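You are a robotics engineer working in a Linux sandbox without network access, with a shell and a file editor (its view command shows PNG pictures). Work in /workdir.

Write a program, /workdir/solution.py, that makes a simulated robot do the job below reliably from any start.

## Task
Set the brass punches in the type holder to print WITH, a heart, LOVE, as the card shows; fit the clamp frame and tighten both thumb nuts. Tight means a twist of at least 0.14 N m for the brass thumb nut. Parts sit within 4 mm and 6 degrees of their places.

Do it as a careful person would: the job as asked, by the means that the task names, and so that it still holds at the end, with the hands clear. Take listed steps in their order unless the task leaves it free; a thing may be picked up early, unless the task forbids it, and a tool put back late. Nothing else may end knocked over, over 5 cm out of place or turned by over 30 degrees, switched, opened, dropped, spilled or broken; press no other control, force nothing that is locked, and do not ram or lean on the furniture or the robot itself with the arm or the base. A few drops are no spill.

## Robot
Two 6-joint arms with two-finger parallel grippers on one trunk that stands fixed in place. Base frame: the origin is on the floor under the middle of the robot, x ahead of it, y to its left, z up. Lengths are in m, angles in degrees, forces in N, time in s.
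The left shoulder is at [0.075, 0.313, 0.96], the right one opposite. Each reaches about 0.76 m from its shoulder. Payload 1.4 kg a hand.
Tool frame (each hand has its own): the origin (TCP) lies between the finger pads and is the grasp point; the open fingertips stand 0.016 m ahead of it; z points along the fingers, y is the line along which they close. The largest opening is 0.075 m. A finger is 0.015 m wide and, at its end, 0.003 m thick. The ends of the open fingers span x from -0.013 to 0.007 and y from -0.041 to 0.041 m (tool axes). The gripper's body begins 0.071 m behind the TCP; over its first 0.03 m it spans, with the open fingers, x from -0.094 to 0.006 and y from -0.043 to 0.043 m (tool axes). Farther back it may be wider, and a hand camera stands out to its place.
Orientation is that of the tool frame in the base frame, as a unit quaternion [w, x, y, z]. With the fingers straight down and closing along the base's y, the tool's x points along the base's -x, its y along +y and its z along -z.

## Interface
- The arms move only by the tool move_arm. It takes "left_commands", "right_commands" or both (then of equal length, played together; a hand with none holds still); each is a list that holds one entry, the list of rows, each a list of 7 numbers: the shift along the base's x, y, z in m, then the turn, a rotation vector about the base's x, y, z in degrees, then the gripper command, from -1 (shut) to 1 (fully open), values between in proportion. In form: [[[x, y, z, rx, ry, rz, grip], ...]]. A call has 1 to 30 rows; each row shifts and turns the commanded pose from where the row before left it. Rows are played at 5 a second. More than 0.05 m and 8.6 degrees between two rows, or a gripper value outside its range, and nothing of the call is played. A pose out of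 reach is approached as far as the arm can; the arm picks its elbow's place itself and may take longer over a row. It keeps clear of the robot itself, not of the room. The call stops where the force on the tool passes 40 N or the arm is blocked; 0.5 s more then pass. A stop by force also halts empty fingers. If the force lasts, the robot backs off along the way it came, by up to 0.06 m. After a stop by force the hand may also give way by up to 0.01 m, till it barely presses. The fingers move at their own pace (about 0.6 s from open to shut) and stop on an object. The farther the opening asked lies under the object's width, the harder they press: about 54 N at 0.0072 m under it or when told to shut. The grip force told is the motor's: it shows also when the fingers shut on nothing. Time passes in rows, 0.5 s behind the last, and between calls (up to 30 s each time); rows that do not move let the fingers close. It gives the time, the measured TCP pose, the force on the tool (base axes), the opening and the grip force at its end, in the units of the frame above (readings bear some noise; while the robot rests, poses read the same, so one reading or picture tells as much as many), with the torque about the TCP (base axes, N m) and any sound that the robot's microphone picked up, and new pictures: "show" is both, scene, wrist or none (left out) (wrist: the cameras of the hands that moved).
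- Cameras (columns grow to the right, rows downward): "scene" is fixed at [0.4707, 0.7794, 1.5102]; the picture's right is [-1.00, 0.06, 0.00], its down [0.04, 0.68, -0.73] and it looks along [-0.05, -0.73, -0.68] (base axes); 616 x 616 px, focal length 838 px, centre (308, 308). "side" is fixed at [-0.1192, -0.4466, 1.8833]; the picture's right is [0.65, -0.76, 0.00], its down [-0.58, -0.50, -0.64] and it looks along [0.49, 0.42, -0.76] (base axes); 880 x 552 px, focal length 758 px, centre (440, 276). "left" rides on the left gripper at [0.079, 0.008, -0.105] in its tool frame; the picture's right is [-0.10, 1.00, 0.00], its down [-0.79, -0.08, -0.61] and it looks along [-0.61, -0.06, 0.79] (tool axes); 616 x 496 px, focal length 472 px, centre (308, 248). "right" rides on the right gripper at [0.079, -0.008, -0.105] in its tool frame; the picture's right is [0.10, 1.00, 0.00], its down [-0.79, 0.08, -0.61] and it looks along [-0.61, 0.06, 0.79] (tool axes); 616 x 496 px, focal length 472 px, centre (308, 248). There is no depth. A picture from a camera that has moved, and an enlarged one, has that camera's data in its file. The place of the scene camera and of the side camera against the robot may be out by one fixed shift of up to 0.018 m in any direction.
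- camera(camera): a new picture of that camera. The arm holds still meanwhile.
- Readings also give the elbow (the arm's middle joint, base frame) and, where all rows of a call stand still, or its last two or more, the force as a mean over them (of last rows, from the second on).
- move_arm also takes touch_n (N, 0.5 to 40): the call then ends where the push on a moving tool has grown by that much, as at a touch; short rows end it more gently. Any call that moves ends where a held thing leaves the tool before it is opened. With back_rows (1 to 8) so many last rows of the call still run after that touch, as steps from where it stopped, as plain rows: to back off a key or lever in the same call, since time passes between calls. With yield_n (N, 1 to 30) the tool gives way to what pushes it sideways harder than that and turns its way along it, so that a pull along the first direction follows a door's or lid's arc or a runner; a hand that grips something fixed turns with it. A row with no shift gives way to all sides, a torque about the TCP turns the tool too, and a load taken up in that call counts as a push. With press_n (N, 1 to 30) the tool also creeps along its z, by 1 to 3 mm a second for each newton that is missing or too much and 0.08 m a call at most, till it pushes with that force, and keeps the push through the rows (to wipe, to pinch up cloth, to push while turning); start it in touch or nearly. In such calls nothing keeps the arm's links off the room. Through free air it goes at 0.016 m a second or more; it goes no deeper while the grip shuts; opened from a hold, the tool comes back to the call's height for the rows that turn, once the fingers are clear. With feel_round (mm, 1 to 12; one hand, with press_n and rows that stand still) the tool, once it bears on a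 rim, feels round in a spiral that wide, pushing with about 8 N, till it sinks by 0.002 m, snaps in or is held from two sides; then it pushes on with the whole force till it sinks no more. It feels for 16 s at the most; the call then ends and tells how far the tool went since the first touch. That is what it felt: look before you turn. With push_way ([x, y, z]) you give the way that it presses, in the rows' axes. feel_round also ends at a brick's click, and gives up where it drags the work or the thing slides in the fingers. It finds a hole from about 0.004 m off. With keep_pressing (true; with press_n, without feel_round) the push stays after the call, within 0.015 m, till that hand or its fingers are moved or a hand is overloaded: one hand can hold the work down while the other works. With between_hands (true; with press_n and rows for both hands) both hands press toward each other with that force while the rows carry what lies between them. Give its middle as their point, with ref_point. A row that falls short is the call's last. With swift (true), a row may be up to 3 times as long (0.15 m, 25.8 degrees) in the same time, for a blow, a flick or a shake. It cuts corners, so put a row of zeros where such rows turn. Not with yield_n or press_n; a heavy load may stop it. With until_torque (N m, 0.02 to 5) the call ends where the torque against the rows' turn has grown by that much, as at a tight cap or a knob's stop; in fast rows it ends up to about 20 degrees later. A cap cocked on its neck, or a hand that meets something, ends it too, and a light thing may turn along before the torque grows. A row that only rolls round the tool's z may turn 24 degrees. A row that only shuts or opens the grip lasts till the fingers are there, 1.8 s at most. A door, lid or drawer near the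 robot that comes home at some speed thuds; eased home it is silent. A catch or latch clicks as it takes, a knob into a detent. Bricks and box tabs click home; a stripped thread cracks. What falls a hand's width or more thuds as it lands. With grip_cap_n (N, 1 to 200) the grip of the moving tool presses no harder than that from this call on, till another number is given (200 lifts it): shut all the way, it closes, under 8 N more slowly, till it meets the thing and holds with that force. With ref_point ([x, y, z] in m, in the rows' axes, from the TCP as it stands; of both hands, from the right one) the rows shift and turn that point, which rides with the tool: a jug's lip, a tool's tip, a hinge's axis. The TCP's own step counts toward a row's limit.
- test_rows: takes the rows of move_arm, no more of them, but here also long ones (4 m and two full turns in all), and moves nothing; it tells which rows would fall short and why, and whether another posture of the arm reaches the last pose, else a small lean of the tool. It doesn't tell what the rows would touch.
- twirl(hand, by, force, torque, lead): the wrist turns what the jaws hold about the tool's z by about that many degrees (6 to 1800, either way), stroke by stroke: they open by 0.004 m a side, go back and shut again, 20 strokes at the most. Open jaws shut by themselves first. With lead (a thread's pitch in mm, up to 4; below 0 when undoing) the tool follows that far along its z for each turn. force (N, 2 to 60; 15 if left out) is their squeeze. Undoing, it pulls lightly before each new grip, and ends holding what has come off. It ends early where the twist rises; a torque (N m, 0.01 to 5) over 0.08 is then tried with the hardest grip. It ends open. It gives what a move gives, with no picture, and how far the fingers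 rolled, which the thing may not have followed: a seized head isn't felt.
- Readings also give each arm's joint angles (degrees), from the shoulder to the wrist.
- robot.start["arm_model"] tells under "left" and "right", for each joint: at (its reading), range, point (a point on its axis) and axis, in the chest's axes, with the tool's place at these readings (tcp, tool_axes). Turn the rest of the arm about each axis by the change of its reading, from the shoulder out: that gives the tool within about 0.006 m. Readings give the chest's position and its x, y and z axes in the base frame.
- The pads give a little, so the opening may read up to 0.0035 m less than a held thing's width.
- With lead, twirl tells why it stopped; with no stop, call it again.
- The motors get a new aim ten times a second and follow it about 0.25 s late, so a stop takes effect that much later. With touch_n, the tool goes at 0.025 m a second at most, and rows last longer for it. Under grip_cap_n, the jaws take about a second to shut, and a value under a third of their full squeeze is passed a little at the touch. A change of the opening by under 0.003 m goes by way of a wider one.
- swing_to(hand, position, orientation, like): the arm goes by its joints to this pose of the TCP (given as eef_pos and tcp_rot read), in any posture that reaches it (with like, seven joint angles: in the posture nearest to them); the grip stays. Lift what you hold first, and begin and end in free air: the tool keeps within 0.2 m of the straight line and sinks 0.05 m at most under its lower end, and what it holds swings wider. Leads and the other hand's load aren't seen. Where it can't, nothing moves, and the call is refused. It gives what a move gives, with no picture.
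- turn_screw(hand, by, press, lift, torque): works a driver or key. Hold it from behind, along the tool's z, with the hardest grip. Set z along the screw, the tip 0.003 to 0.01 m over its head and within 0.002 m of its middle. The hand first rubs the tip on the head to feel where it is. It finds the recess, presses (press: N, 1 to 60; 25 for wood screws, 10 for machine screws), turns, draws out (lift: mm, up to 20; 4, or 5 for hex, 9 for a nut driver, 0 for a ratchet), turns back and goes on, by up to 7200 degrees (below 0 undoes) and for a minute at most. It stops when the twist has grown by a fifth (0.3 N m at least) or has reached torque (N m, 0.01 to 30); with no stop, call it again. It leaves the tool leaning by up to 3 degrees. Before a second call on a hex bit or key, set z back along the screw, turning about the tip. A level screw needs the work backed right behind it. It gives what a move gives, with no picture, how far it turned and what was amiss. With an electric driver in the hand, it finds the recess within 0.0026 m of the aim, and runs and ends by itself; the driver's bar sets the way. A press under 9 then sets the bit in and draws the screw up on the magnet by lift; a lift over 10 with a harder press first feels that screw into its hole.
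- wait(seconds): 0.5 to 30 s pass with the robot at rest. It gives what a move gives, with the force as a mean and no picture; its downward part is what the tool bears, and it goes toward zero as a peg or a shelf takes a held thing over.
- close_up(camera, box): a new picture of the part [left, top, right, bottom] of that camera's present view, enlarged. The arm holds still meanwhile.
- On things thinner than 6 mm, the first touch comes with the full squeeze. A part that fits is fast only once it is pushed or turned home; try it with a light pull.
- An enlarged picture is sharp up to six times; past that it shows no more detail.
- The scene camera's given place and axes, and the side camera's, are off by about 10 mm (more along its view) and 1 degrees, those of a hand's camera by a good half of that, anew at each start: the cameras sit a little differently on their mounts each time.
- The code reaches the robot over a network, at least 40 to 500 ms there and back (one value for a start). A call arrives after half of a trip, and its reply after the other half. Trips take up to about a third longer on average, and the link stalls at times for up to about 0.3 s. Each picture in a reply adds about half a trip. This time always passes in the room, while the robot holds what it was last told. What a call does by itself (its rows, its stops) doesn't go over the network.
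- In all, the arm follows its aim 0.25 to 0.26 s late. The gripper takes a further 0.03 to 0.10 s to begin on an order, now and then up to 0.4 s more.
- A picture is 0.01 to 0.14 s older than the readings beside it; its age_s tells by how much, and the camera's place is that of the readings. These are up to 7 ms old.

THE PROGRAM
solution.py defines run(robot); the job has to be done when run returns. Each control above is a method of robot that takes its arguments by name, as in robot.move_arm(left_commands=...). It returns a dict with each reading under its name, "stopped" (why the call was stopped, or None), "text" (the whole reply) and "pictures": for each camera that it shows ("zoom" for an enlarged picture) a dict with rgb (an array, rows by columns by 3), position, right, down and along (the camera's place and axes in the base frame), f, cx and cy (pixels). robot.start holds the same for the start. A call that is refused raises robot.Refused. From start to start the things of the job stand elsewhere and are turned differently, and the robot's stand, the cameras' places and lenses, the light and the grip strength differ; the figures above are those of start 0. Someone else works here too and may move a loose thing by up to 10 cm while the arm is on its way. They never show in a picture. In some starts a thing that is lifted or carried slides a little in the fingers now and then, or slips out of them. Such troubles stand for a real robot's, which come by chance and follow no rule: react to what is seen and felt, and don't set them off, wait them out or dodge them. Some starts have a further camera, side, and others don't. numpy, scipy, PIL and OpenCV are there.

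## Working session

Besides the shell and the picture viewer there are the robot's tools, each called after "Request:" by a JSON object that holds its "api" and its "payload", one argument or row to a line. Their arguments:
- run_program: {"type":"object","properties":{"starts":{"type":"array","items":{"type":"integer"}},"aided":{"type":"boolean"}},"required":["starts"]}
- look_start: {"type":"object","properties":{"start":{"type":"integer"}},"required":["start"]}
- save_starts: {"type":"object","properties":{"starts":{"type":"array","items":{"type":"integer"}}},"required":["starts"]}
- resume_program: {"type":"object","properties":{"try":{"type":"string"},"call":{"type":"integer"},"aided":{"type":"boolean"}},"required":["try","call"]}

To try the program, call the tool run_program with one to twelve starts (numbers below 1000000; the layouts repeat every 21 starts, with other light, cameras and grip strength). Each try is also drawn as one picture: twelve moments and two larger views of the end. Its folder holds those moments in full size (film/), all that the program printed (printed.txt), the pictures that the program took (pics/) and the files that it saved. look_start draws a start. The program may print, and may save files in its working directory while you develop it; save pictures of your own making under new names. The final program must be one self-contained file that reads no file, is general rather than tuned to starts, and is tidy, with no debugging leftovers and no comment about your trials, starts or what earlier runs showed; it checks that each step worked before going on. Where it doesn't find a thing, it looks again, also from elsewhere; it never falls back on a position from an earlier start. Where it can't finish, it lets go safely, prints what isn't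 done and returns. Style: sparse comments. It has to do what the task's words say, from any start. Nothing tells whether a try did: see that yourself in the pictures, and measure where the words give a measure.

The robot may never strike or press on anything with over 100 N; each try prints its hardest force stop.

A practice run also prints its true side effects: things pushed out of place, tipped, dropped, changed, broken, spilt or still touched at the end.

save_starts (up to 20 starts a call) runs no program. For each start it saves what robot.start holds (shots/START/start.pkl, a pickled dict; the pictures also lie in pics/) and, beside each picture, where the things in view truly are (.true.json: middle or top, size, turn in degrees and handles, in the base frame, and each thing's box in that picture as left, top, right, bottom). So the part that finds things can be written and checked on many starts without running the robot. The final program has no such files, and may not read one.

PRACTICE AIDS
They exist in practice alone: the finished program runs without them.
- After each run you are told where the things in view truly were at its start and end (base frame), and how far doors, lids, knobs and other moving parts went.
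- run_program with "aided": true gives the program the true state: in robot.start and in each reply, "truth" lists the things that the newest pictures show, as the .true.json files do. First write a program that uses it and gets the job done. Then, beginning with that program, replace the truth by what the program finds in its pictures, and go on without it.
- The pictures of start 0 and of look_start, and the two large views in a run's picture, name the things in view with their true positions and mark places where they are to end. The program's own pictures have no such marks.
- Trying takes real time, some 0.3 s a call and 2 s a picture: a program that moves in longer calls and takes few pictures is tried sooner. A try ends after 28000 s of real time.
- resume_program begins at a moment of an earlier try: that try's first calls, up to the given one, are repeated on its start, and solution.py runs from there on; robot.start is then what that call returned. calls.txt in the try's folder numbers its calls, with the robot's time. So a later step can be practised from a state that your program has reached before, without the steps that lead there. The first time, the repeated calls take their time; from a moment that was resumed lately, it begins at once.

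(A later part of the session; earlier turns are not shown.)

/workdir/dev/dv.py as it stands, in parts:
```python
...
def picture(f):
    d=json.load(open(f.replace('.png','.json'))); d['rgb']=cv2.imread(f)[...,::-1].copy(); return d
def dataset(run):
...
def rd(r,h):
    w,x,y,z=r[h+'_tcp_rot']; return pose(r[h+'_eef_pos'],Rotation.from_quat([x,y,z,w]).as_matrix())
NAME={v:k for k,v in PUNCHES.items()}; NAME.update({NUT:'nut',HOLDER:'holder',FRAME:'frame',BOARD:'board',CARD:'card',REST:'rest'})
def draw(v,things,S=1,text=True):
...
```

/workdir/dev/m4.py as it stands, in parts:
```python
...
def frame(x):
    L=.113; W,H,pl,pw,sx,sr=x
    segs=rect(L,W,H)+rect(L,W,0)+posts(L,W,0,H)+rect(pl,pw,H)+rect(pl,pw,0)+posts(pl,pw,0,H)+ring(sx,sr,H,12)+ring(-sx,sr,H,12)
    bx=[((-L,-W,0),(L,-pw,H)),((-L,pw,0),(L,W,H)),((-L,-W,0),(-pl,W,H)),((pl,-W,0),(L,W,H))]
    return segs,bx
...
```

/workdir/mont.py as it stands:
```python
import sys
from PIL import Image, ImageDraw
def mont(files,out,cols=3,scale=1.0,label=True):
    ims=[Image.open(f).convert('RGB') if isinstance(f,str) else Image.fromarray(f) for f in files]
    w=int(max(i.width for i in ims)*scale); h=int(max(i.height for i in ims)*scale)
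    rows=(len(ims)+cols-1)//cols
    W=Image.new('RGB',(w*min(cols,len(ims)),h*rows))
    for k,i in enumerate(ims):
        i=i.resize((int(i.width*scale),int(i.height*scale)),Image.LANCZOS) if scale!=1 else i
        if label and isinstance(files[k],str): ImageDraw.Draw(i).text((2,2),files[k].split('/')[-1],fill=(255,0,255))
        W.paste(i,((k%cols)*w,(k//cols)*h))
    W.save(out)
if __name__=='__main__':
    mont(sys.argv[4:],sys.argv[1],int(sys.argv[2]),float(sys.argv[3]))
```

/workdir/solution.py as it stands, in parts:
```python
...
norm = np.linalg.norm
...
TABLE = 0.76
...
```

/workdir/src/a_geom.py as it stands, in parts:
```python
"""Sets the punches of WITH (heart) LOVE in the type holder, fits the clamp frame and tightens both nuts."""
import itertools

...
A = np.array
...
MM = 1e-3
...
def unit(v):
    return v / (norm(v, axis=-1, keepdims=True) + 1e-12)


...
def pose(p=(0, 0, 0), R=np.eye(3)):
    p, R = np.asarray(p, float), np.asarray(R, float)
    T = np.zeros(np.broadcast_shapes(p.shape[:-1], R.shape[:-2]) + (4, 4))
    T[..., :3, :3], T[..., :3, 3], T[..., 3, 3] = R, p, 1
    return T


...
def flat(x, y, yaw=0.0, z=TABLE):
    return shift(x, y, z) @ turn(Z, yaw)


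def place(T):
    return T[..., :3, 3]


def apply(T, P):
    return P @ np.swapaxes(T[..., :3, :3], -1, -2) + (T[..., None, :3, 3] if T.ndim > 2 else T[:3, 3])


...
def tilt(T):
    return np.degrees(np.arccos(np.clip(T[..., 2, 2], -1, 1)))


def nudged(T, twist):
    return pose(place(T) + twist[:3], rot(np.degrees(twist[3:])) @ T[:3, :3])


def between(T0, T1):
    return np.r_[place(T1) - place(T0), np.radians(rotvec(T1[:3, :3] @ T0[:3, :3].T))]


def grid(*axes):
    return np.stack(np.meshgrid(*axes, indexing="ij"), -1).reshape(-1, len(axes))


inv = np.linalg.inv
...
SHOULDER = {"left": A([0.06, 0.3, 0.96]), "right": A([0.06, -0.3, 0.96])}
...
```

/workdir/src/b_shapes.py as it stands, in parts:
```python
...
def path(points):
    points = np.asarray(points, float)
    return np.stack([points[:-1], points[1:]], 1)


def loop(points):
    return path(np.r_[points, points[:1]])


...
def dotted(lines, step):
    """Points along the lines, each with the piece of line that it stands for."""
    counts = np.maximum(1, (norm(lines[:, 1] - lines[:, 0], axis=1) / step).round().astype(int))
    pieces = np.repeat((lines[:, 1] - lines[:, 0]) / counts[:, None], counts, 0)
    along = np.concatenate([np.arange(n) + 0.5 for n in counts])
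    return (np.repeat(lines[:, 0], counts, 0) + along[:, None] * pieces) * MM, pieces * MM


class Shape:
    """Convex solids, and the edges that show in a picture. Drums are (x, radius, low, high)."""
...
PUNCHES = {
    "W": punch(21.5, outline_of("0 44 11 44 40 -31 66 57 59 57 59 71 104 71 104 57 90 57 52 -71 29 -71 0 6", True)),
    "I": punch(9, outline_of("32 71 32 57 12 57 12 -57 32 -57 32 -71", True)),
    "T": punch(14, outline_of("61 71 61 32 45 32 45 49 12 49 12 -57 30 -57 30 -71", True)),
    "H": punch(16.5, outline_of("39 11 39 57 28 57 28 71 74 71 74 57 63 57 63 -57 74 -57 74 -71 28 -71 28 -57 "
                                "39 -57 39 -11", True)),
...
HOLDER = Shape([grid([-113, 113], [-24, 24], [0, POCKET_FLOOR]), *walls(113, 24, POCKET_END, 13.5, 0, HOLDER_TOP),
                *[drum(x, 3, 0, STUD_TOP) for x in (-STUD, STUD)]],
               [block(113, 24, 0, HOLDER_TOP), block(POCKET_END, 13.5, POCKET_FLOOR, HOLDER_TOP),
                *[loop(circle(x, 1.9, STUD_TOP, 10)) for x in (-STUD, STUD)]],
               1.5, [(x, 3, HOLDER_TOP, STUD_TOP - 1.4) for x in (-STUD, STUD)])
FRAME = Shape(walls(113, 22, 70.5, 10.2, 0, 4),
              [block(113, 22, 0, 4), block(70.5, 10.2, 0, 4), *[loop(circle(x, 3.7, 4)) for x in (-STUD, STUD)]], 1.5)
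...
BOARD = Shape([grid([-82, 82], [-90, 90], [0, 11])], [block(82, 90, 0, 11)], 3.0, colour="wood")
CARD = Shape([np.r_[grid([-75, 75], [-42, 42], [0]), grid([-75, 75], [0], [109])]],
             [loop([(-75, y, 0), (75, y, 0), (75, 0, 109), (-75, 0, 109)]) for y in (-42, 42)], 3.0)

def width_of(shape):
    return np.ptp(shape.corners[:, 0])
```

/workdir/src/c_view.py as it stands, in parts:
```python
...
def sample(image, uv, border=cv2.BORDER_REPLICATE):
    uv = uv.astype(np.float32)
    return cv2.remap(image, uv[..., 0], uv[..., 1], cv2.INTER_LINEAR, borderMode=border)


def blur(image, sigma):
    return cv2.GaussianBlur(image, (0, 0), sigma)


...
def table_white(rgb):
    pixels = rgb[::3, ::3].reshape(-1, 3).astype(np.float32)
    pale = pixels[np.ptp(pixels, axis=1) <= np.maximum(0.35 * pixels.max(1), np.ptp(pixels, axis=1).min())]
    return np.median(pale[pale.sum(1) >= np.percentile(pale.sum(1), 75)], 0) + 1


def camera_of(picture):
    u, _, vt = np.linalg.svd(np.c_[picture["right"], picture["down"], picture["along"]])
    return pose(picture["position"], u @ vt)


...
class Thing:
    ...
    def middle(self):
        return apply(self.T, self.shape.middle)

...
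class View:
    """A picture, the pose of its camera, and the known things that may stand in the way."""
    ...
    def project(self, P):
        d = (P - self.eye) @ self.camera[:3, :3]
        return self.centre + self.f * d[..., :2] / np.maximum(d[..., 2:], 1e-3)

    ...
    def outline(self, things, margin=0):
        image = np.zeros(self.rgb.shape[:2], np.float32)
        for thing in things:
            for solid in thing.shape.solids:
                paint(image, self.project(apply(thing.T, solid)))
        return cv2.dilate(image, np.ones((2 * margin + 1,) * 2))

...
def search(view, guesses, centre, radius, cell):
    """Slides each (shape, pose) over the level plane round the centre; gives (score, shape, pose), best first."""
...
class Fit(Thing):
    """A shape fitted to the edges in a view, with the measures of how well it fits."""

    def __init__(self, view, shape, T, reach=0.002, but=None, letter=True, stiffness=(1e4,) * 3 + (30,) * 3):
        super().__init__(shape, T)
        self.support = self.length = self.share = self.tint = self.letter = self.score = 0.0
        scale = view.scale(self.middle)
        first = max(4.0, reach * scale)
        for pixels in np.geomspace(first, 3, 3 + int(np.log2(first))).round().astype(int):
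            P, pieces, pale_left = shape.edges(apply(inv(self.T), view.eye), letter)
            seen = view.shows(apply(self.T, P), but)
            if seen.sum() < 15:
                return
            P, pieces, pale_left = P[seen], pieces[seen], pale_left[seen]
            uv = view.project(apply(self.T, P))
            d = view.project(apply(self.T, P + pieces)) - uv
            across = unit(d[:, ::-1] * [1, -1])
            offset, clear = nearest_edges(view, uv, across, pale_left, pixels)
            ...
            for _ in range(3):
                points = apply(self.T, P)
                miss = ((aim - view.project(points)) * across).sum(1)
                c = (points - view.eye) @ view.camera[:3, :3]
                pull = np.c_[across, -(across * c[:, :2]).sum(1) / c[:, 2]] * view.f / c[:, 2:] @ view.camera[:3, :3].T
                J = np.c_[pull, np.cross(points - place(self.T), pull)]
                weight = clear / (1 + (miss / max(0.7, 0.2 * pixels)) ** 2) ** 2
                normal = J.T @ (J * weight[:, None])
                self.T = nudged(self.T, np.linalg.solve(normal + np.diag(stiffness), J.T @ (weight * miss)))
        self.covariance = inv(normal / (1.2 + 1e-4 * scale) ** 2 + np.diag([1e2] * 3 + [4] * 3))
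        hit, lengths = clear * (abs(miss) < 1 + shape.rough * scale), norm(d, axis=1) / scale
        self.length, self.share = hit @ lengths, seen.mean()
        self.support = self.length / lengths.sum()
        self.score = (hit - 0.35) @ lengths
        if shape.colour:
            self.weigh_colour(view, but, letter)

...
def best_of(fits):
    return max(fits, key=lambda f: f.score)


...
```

```bash
cd /workdir
python - <<'E'
s=open('/workdir/src/b_shapes.py').read()
s=s.replace('''def width_of(shape):''','''FINGER = [(16, -4.5, 2.9), (-12, -31, 7.9), (-49, -76, 25), (-64, -90, 25)]


@functools.lru_cache(None)
def gripper(opening):
    """The hand at an opening in mm; its edges are the outline of the fingertips."""
    half, solids, lines, skin = opening / 2, [], [], []
    for side in (A([1, 1, 1]), A([1, -1, 1])):
        cuts = A([grid([x, 6], [half, half + thick], [z]) for z, x, thick in FINGER]) * side
        solids += [np.r_[a, b] for a, b in zip(cuts, cuts[1:])]
        lines += [path(A(p) * side) for p in ([(6, half + 7.7, -11), (6, half + 2.9, 15.3)],
                                              [(5.5, half, 16), (-4.5, half, 16), (-21, half, -2.3)])]
        for a, b, count, step in zip(cuts, cuts[1:], (8, 4, 2), (4.0, 10.0, 16.0)):
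            skin += [dotted(loop(c[[0, 1, 3, 2]]), step)[0] for c in np.linspace(a, b, count)]
        skin.append(cuts[0] * MM)
    for body in (grid([-94, 8], [-43, 43], [-66, -170]), grid([62, 96], [-24, 24], [-87, -125])):
        solids.append(body)
        skin.append(MM * grid(*np.linspace(body[0], body[-1], 5).T))
    shape = Shape(solids[:-1], lines, 0.7)
    shape.skin = np.concatenate(skin)
    return shape


def width_of(shape):''')
open('/workdir/src/b_shapes.py','w').write(s)
s=open('/workdir/src/a_geom.py').read()
s=s.replace("import itertools","import functools")
open('/workdir/src/a_geom.py','w').write(s)
s=open('/workdir/src/c_view.py').read()
s=s.replace("np.percentile(pale.sum(1), 75)","np.percentile(pale.sum(1), 85)")
s+='''def find_fingers(view, opening):
    """Fits the dark fingertips in a view whose camera is given in the tool's frame."""
    shape = gripper(opening)
    P, pieces = shape.dots
    across = unit(np.cross(pieces, P - view.eye)) * np.sign(P[:, 1:2]) * 0.0012
    offsets = grid(*[np.arange(-0.0165, 0.017, 0.0015)] * 3)
    shade = blur(np.sqrt(view.light), 1.5)
    outside, inside = (sample(shade, view.project(offsets[:, None] + (P + k * across)[::2])) for k in (1, -1))
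    best = offsets[(outside - inside).mean(1).argmax()]
    return Fit(view, shape, pose(best), stiffness=(1e4,) * 3 + (1e9,) * 3)


'''
open('/workdir/src/c_view.py','w').write(s)
E
cat > dev/t4.py <<'E'
from dv import *
ims=[];E={h:[] for h in SHOULDER}
print(len(gripper(75).skin))
for s in (0,10,2,4,7,13,15,17,19):
    D,T=dataset(glob.glob('runs/01[01]_start%d'%s)[0])
    for h in SHOULDER:
        mx=0;out=[]
        for d in D:
            if d['cam']!=h or d['zoom'] or d['tag'] not in('sweep','finger'): continue
            p=picture(d['file']); o=round(d['reading'][h+'_opening']*1e3,1)
            if d['tag']=='sweep': mx=np.maximum(mx,p['rgb']); p['rgb']=mx
            v=View(p,inv(rd(d['reading'],h))@camera_of(p),table_white(p['rgb'])); f=find_fingers(v,o)
            out.append('%s %.2f'%((place(f.T)*1e3).round(1),f.support))
            if d['tag']=='sweep': last=place(f.T)
            elif s in(0,10,2): 
                im=draw(v,[f],text=False); m=v.outline([f]); im[(m-cv2.erode(m,np.ones((3,3))))>0]=(0,255,0); ims.append(im)
        E[h].append(last); print(s,h[0],*out)
for h in E: print(np.mean(E[h],0),np.std(E[h],0))
mont(ims,'v/a.png',3,1)
E
python dev/t4.py
```

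```text
670
0 l [-16.2 -10.7 -16.2] 0.12 [ -4.3  13.6 -16.6] 0.09 [-12.6  -7.5  18.2] 0.19 [-11.9  -6.1  15.4] 0.21 [  5.4   1.4 -21.1] 0.28
0 r [ -9.2  -7.5 -15.6] 0.14 [ 4.7 13.9  2.5] 0.11 [ 1.6 13.4 10.7] 0.12 [11.9 16.6 -4.5] 0.13 [  9.6  -7.3 -12.6] 0.20
10 l [-4.7 16.8 -8.3] 0.11 [ 3.7 11.7 14.9] 0.11 [ 0.9 11.9 16.9] 0.10 [ 2.5 -9.3  7.1] 0.15 [-4.8 10.8 -6. ] 0.16
10 r [  1.4  -7.5 -15.5] 0.17 [ -1.7 -10.4 -12.6] 0.24 [-1.4 -9.2 -2.6] 0.25 [ 0.1 -7.5 -5. ] 0.19 [  1.1  14.2 -19.3] 0.20
2 l [ 3.3 10.3 -2.9] 0.16 [-0.4 12.2 -4.7] 0.14 [ 3.  10.5 -3.2] 0.14 [-17.3  -3.   17.8] 0.15 [ 10.7   4.3 -14.7] 0.14
2 r [ 11.6  15.  -15.1] 0.15 [ -0.3 -16.2  -7.5] 0.21 [ -3.1 -15.4   1.8] 0.25 [ -6.  -14.9  -2.6] 0.17 [  6.3  13.4 -17.6] 0.22
4 l [  9.2  -6.4 -10.8] 0.12 [ 2.  -8.9 -4.7] 0.12 [ 9.1 -7.6 -3.6] 0.12 [  6.  -10.3  -8.9] 0.08 [ 12.1  -3.6 -12.5] 0.13
4 r [  9.6 -12.1  -9.4] 0.20 [-1.7 13.6 -6.3] 0.18 [-15.2  -8.9  10.9] 0.14 [ -0.4 -16.5 -16.1] 0.14 [-10.   -6.    0.4] 0.13
7 l [ 2.2  0.1 -4.6] 0.13 [ 2.7 -0.2 -5.6] 0.14 [ 2.6 -0.4 -3.4] 0.17 [ 2.7  0.1 -6.4] 0.16 [ 8.  -2.1 -5.2] 0.10
7 r [ -4.  -12.   16.6] 0.18 [ -4.3 -14.7 -12.5] 0.16 [ -1.6 -13.5   9.7] 0.17 [ -3.8 -13.4   8.7] 0.17 [  5.3   5.6 -11.7] 0.29
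13 l [  1.4 -10.6   0.7] 0.11 [16.5 -5.5  4.3] 0.12 [ -0.9 -12.4 -12.2] 0.20 [ 12.1 -10.2 -16. ] 0.21 [-0.3  9.1  9.3] 0.12
13 r [10.2  6.1  5.6] 0.24 [ 9.4 13.8 17.5] 0.29 [ -2.  -16.9  14.3] 0.25 [  5.1 -13.3   0.5] 0.26 [ 12.8  11.3 -14.4] 0.22
15 l [-1.5 11.7 -6.8] 0.14 [-13.2 -10.6 -16.8] 0.10 [  9.  -14.8 -18.2] 0.10 [ -0.5 -11.6 -17. ] 0.12 [ -4.7   7.5 -10.5] 0.12
15 r [-11.5 -12.2  17.3] 0.19 [ -4.6   8.9 -16.7] 0.23 [-0.4  9.4  0.7] 0.16 [-0.6  8.6 -8.3] 0.18 [ -0.4 -12.   16.3] 0.36
17 l [  0.4 -13.6   7.6] 0.11 [  0.5 -13.5   7.5] 0.11 [-17.   -4.6   8.4] 0.23 [  6.2 -13.7 -11.7] 0.17 [ -0.6  -7.7 -15.4] 0.25
17 r [16.2 -9.2 -0.6] 0.16 [ -4.9 -16.5  -3.4] 0.15 [-14.7   6.3 -15.6] 0.25 [ -6.  -13.8   6.7] 0.16 [ 10.2 -10.5  -3.2] 0.30
19 l [-16.8   8.9 -15.4] 0.16 [-4.8 -9.1 -5.4] 0.15 [-11.7   1.2  14.7] 0.32 [-13.1   1.2  16. ] 0.33 [  4.6 -15.   -2.9] 0.18
19 r [ -9.4 -10.2  13. ] 0.35 [ 10.5  13.4 -16.9] 0.20 [-13.5   8.9 -19. ] 0.24 [-13.6   9.2 -18.2] 0.24 [  3.5 -11.8  -2. ] 0.24
[-0.0015 -0.007  -0.0004] [0.0096 0.005  0.0136]
[-0.0015 -0.005  -0.0043] [0.0068 0.0121 0.0086]
```

View /workdir/v/a.png

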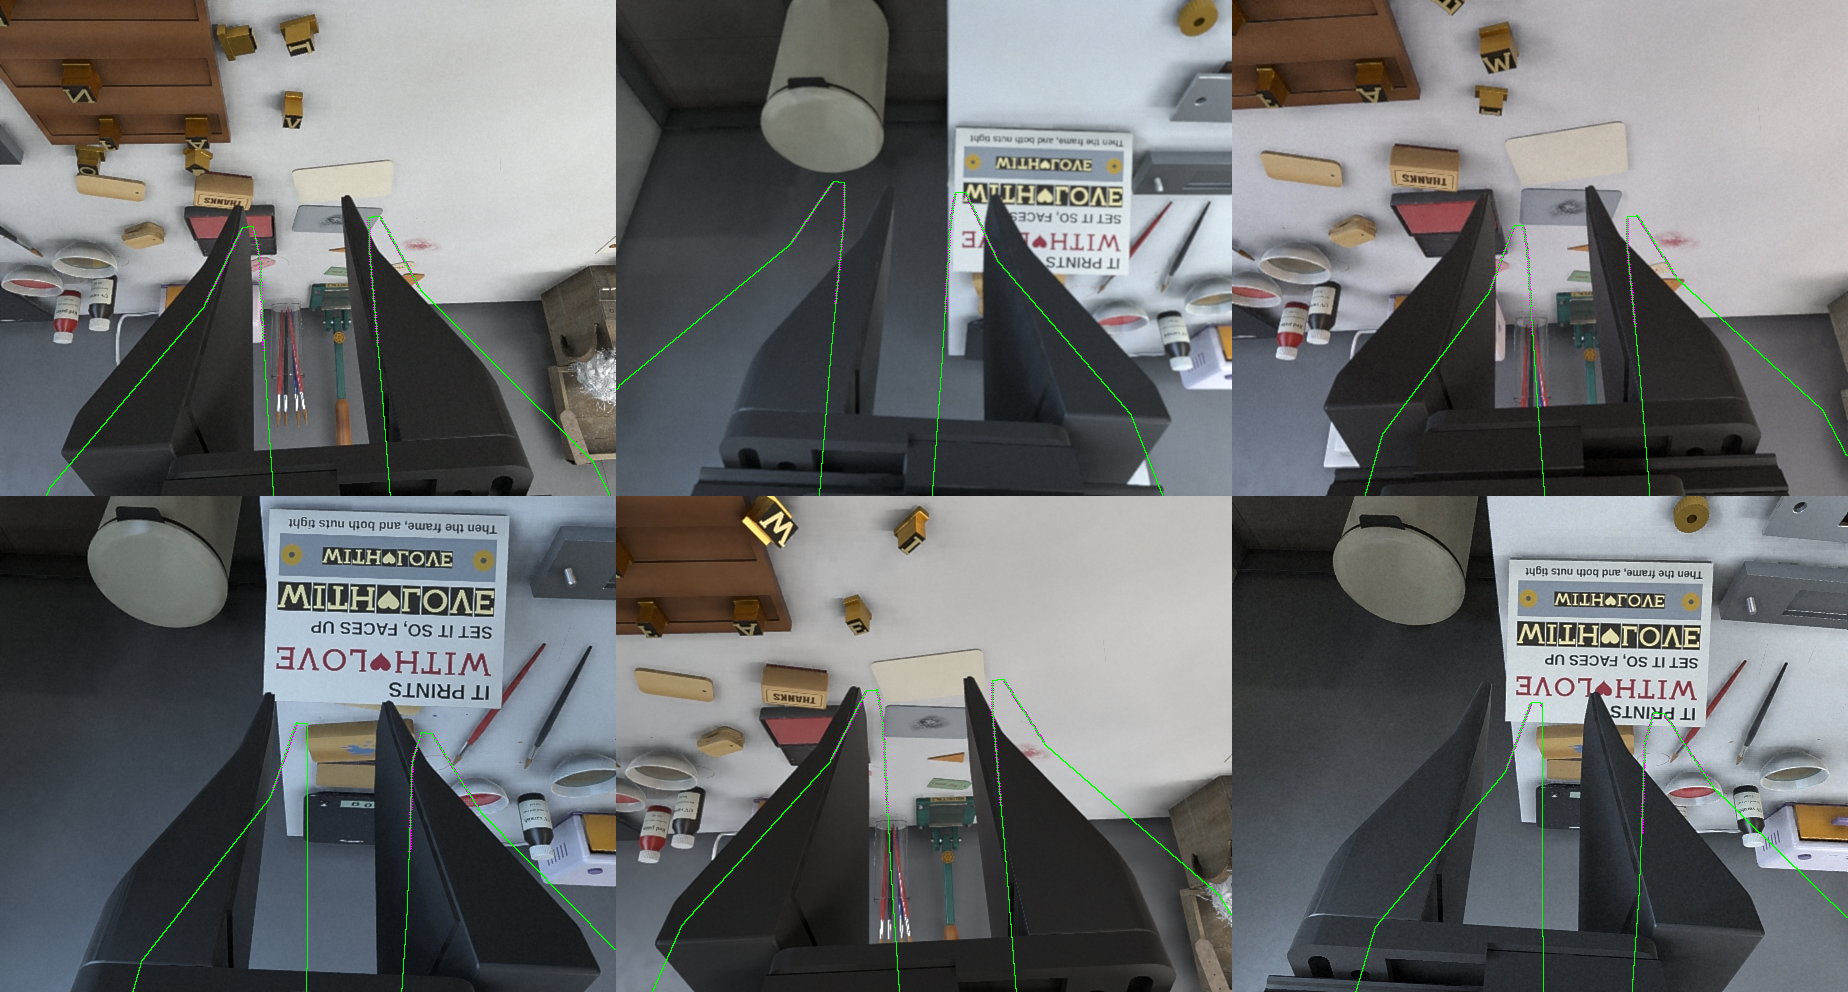

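```bash
cd /workdir && sed -i 's/across = unit(np.cross(pieces, P - view.eye))/across = unit(np.cross(P - view.eye, pieces))/' src/c_view.py && python - <<'E'
s=open('/workdir/src/b_shapes.py').read()
a=s.index("    for body in ("); b=s.index("    shape.skin")
s=s[:a]+'''    body, camera = grid([-94, 8], [-43, 43], [-66, -170]), grid([62, 96], [-24, 24], [-87, -125])
    skin += [MM * grid(*np.linspace(box[0], box[-1], 5).T) for box in (body, camera)]
    shape = Shape(solids + [np.maximum(body, -100)], lines, 0.7)
'''+s[b:]
open('/workdir/src/b_shapes.py','w').write(s)
E
python dev/t4.py
```

```text
670
0 l [-1.9 -4.3  1.7] 0.97 [-1.9 -5.   1.9] 0.96 [-1.9 -5.1  1.7] 0.98 [-1.8 -4.6  1.6] 0.99 [-1.3 -4.6  0.2] 0.92
0 r [-0.3  6.1  5.4] 0.92 [-0.4  6.5  5.3] 0.93 [-0.9  6.4  4.9] 0.98 [-0.4  6.1  4.6] 0.97 [1.5 5.3 0.3] 0.56
10 l [-2.5 -1.   7.6] 0.67 [-2.4 -1.1  9.2] 0.72 [-2.3 -0.7 10.5] 0.72 [-2.9 -0.6  8.5] 0.79 [-2.  -0.5  7.8] 0.86
10 r [ 2.1  5.8 -6.4] 0.86 [ 2.1  5.5 -6.5] 0.91 [ 1.9  5.2 -6.7] 0.93 [ 2.   6.2 -6.9] 0.94 [ 1.9  5.4 -6.5] 0.80
2 l [ 4.6 -2.5 -2.1] 0.96 [ 4.9 -2.3 -2.5] 0.96 [ 5.2 -2.3 -2.4] 0.98 [ 5.  -2.7 -2.6] 0.99 [ 5.1 -2.6 -2.6] 0.96
2 r [-0.1 -1.6  2.1] 0.95 [ 0.6 -1.2  2.3] 0.95 [ 0.5 -1.   1.6] 0.99 [ 0.1 -1.3  1.4] 0.99 [-1.1 -0.9  2.4] 0.80
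4 l [-1.6  3.6  6.8] 0.99 [-1.6  3.4  6.6] 0.99 [-1.4  3.5  6.1] 0.99 [-1.4  3.9  6.1] 0.99 [-1.2  3.9  6.2] 0.96
4 r [-6.4  3.2 10.8] 0.85 [-6.8  2.9 10.9] 0.91 [-7.1  2.7 11.3] 0.95 [-6.5  3.  11.2] 0.92 [-6.8  2.8 11.1] 0.90
7 l [ 1.8  5.9 -2.8] 0.98 [ 1.9  5.4 -2.8] 0.99 [ 2.4  5.1 -3.2] 0.99 [ 2.1  5.7 -3.2] 0.99 [ 2.4  5.5 -3.9] 0.97
7 r [-2.3 -1.6  2.4] 0.79 [-2.8 -1.8  2.8] 0.87 [-3.3 -1.8  2.3] 0.97 [-2.5 -1.7  1.9] 0.99 [-2.5 -1.5  1.1] 0.90
13 l [-2.3  1.6  5. ] 0.95 [-2.5  1.6  4.8] 0.98 [-2.   1.8  5. ] 0.99 [-2.1  1.5  4.9] 0.98 [-1.8  1.6  4.3] 0.98
13 r [ 2.3 -4.7  0.9] 0.81 [ 2.7 -4.6  0.9] 0.81 [ 2.2 -4.8  0.3] 0.87 [ 2.  -4.7  0.6] 0.87 [-10.7  -1.4  23.6] 0.53
15 l [-9.1  0.8 -6.9] 0.99 [-9.   1.6 -7.2] 0.99 [-8.6  1.4 -7.2] 0.99 [-8.5  1.2 -6.8] 0.99 [-8.4  1.  -7.2] 0.98
15 r [-5.  -2.9  3.6] 0.81 [-4.1 -3.1  3.7] 0.92 [-4.1 -3.3  3.2] 0.98 [-5.1 -3.3  2.9] 0.99 [-4.6 -3.3  1.8] 0.83
17 l [-7.5 -2.7 -3.4] 0.98 [-7.4 -2.6 -3.4] 0.99 [-6.9 -2.7 -3.4] 1.00 [-6.5 -2.4 -3.4] 1.00 [-6.7 -2.4 -3.2] 0.97
17 r [ 2.2 -2.3  3.3] 0.96 [ 3.  -2.2  3. ] 0.93 [ 2.8 -2.1  2.6] 0.99 [ 2.4 -2.2  2.9] 0.99 [ 2.5 -2.1  2.4] 0.98
19 l [ 0.8  0.4 -3.4] 0.95 [ 0.8  1.1 -3.9] 0.98 [ 1.3  0.6 -4.3] 0.99 [ 0.9  0.9 -4.2] 0.99 [ 0.9  0.7 -4.5] 0.92
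19 r [1.3 0.4 6.9] 0.54 [ 3.2 -1.8  3.1] 0.94 [ 3.2 -1.8  3.1] 0.99 [ 3.5 -1.3  3.3] 0.99 [-1.4  0.1 11.8] 0.54
[-0.0017  0.0003  0.0001] [0.0039 0.0031 0.005 ]
[-0.0005  0.0001  0.0024] [0.0033 0.0038 0.0044]
```

View /workdir/v/a.png

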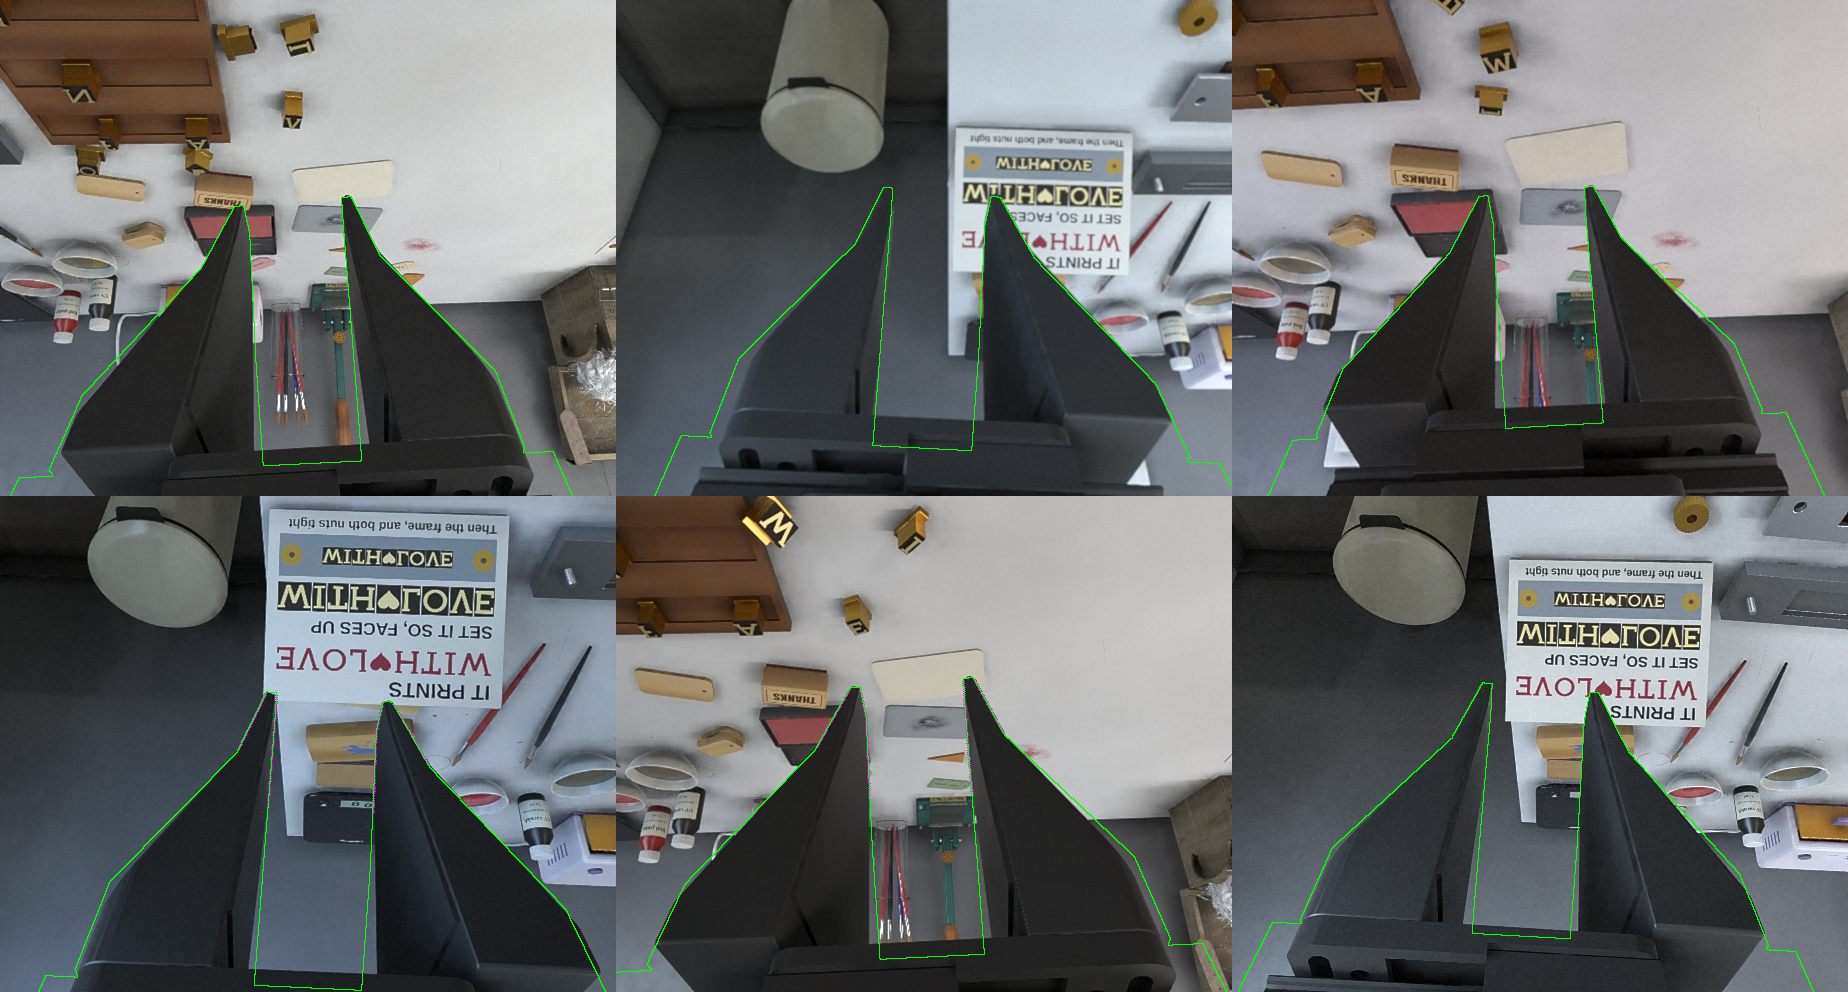

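```bash
cd /workdir && sed -i 's/\[-66, -170\]/[-61, -170]/' src/b_shapes.py && python - <<'E'
s=open('/workdir/src/c_view.py').read()
s=s.replace("letter=True, stiffness=(1e4,) * 3 + (30,) * 3):","letter=True, sway=30.0):")
s=s.replace("        first = max(4.0, reach * scale)\n","        first = max(4.0, reach * scale)\n        prior = np.repeat([1e3, 2 / np.radians(sway) ** 2], 3)\n")
s=s.replace("""                self.T = nudged(self.T, np.linalg.solve(normal + np.diag(stiffness), J.T @ (weight * miss)))
""","""                force = J.T @ (weight * miss) + prior * between(self.T, T)
                self.T = nudged(self.T, np.linalg.solve(normal + np.diag(prior + np.repeat([1e4, 30], 3)), force))
""")
s=s.replace("stiffness=(1e4,) * 3 + (1e9,) * 3)","sway=0.5)")
s=s.replace("def find_fingers(",'''def find_large(view, shape, height, centre, radius, yaws):
    cell = 0.003 if radius > 0.05 else 0.0015
    guesses = [(shape, flat(*centre[:2], yaw, TABLE + height)) for yaw in yaws]
    found = search(view, guesses, A([*centre[:2], TABLE + height + shape.middle[2]]), radius, cell)
    return best_of(Fit(view, shape, pose(view.eye + (place(T) - view.eye) * k, T[:3, :3]), 2 * cell, sway=4)
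                   for _, _, T in found[:4] for k in (0.96, 1, 1.04))


def find_fingers(''')
open('/workdir/src/c_view.py','w').write(s)
E
cat > dev/t5.py <<'E'
from dv import *
ims=[]
for s in map(int,sys.argv[1:]):
    D,T=dataset(glob.glob('runs/01[01]_start%d'%s)[0]); T={t['name']:t for t in T}; M={}
    for d in D:
        if d['zoom'] or d['tag'] not in('sweep','scene'): continue
        p=picture(d['file']); h=d['cam']; hand=None; C=camera_of(p); w=table_white(p['rgb'])
        if h!='scene':
            E=rd(d['reading'],h)
            if h not in M: M[h]=find_fingers(View(p,inv(E)@C,w),75).T
            hand=Thing(gripper(75),E@M[h])
        v=View(p,C,w,hand); out=[];fs=[]; t0=time.time()
        for n,sh,z in(('type holder',HOLDER,0),('clamp frame',FRAME,.012),([k for k in T if 'board' in k or 'tray' in k or 'case' in k][0],BOARD,0),('setting card',CARD,0)):
            f=find_large(v,sh,z,A([.55,0]),.42,range(-120,-59,3) if sh is not BOARD else range(-45,136,4))
            e=norm(place(f.T)[:2]-T[n]['centre'][:2]); out.append('%s %3d s%.2f l%.2f h%.2f %s|'%(NAME[sh][:2],e*1e3,f.support,f.length,f.share,'t%.1f'%f.tint if sh is BOARD else '')); fs.append(f)
        print(s,h[0],*out,round(time.time()-t0,1)); ims.append(draw(v,[f for f in fs if f.support>.35],text=False)[:496])
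mont(ims,'v/a.png',6,.5)
print([(k,t['size'],t['yaw']) for k,t in T.items() if 'punch' not in k][:12])
E
python dev/t5.py 0 10
```

```text
0 s ho  95 s0.62 l0.69 h1.00 | fr  18 s0.89 l0.90 h1.00 | bo   3 s0.94 l0.95 h1.00 t0.9| ca 148 s0.71 l0.41 h1.00 | 1.9
0 r ho 286 s0.41 l0.61 h0.86 | fr 197 s0.46 l0.59 h1.00 | bo 435 s0.61 l0.56 h0.89 t0.0| ca 306 s0.03 l0.02 h0.67 | 2.1
0 r ho  93 s0.76 l0.67 h0.65 | fr  47 s0.55 l0.49 h0.72 | bo  75 s0.93 l0.24 h0.25 t0.8| ca 316 s0.04 l0.01 h0.37 | 2.1
0 r ho  82 s0.62 l0.85 h1.00 | fr  28 s0.66 l0.84 h1.00 | bo  37 s0.72 l0.49 h0.78 t0.9| ca 238 s0.53 l0.32 h0.76 | 2.1
0 r ho 154 s0.43 l0.60 h1.00 | fr 172 s0.33 l0.45 h0.96 | bo 486 s0.70 l0.49 h0.79 t0.1| ca 153 s0.59 l0.31 h0.64 | 2.1
0 l ho 327 s0.47 l0.65 h1.00 | fr 276 s0.54 l0.71 h1.00 | bo  22 s0.70 l0.64 h0.87 t0.9| ca 714 s0.04 l0.01 h0.25 | 2.1
0 l ho 102 s0.62 l0.66 h0.85 | fr  30 s0.72 l0.77 h0.86 | bo  16 s0.88 l0.41 h0.38 t0.9| ca 381 s0.14 l0.10 h1.00 | 1.8
0 l ho  99 s0.55 l0.71 h1.00 | fr  24 s0.50 l0.63 h1.00 | bo  28 s0.83 l0.17 h0.25 t0.9| ca   8 s0.64 l0.36 h0.82 | 1.7
0 l ho 327 s0.42 l0.27 h0.51 | fr 443 s0.37 l0.27 h0.60 | bo  17 s0.64 l0.28 h0.50 t0.9| ca 572 s0.38 l0.29 h1.00 | 1.6
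10 s ho  83 s0.65 l0.90 h1.00 | fr  11 s0.85 l1.09 h1.00 | bo  12 s0.96 l1.01 h1.00 t0.9| ca 261 s0.73 l0.48 h1.00 | 1.6
10 r ho 186 s0.61 l0.70 h0.84 | fr 193 s0.45 l0.50 h0.82 | bo 466 s0.60 l0.56 h1.00 t0.0| ca  67 s0.63 l0.32 h0.72 | 1.6
10 r ho  72 s0.72 l0.95 h0.94 | fr  10 s0.70 l0.88 h0.93 | bo  36 s0.83 l0.51 h0.64 t0.9| ca 398 s0.29 l0.15 h0.73 | 1.6
10 r ho  62 s0.52 l0.49 h0.69 | fr  16 s0.66 l0.60 h0.66 | bo  42 s0.82 l0.74 h0.94 t0.9| ca 432 s0.29 l0.16 h0.78 | 1.7
10 r ho 192 s0.38 l0.57 h1.00 | fr 200 s0.34 l0.50 h1.00 | bo 268 s0.54 l0.23 h0.46 t0.0| ca 138 s0.40 l0.17 h0.45 | 1.9
10 l ho 245 s0.46 l0.44 h0.56 | fr 225 s0.52 l0.48 h0.56 | bo  18 s0.68 l0.59 h0.76 t0.9| ca 681 s0.40 l0.18 h0.63 | 1.9
10 l ho  64 s0.60 l0.66 h0.88 | fr  15 s0.81 l0.79 h0.81 | bo  10 s0.94 l0.73 h0.81 t0.9| ca 357 s0.57 l0.31 h0.80 | 1.8
10 l ho  59 s0.73 l0.90 h0.97 | fr  19 s0.80 l0.91 h0.97 | bo   3 s0.95 l0.26 h0.33 t0.9| ca 346 s0.52 l0.29 h0.76 | 1.9
10 l ho 201 s0.26 l0.25 h0.60 | fr 242 s0.24 l0.23 h0.60 | bo  33 s0.87 l0.28 h0.31 t0.9| ca 602 s0.30 l0.13 h0.51 | 1.8
[('type holder', [0.226, 0.048, 0.03], -90.0), ('clamp frame', [0.226, 0.044, 0.004], -91.0), ('brass thumb nut', [0.022, 0.021, 0.011], 169.0), ('frame rest', [0.18, 0.048, 0.012], -91.0), ('setting card', [0.15, 0.085, 0.109], -90.0), ('type board', [0.164, 0.18, 0.011], -90.0), ('plywood plaque', [0.12, 0.08, 0.009], -102.0)]
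```

View /workdir/v/a.png

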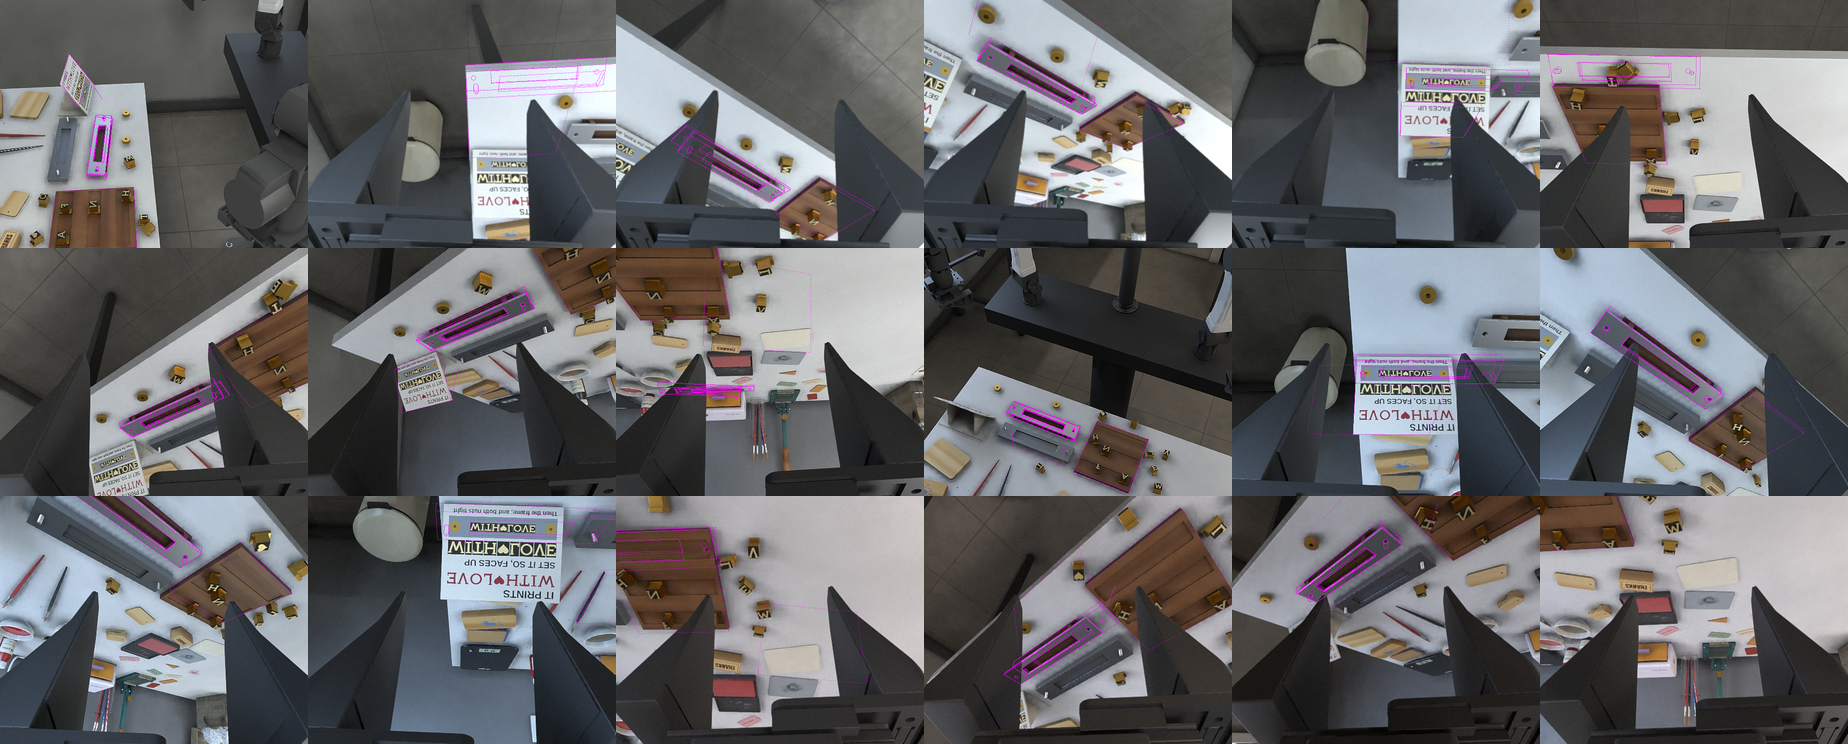

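```bash
cd /workdir && python - <<'E'
import sys;sys.path.insert(0,'dev')
from dv import *
ims=[]
for s,k in((10,'finger'),(2,'finger'),(17,'finger')):
    D,T=dataset('runs/011_start%d'%s); T={t['name']:t for t in T}
    d=[d for d in D if d['tag']==k and d['cam']=='right'][0]; p=picture(d['file']); v=View(p,camera_of(p),table_white(p['rgb']))
    c=T['setting card']; F=Shape([CARD.corners*1e3],[loop([(-75,-42,0),(75,-42,0),(75,0,109),(-75,0,109)])],2.)
    f=find_large(v,F,0,A(c['centre']),.04,c['yaw']+A([-4,-2,0,2,4])); print(f.support,place(f.T),tilt(f.T))
    x,t=np.meshgrid(np.arange(-90,90,1/3),np.arange(110,-10,-.3)/100)
    im=np.ascontiguousarray(sample(v.rgb,v.project(apply(f.T,np.dstack([x,-42*(1-t),109*t])*MM))))
    im[::33,::3]=(0,255,0); im[::3,::30]=(0,255,0); ims.append(im)
mont(ims,'v/a.png',3,1)
E
```

```text
0.5928530380801345 [ 0.5547 -0.2858  0.7422] 7.258752562117412
0.7349674818026164 [ 0.6031 -0.2889  0.7523] 3.602693103567468
0.5598720992549172 [ 0.6288 -0.4061  0.745 ] 2.109170109847676
```

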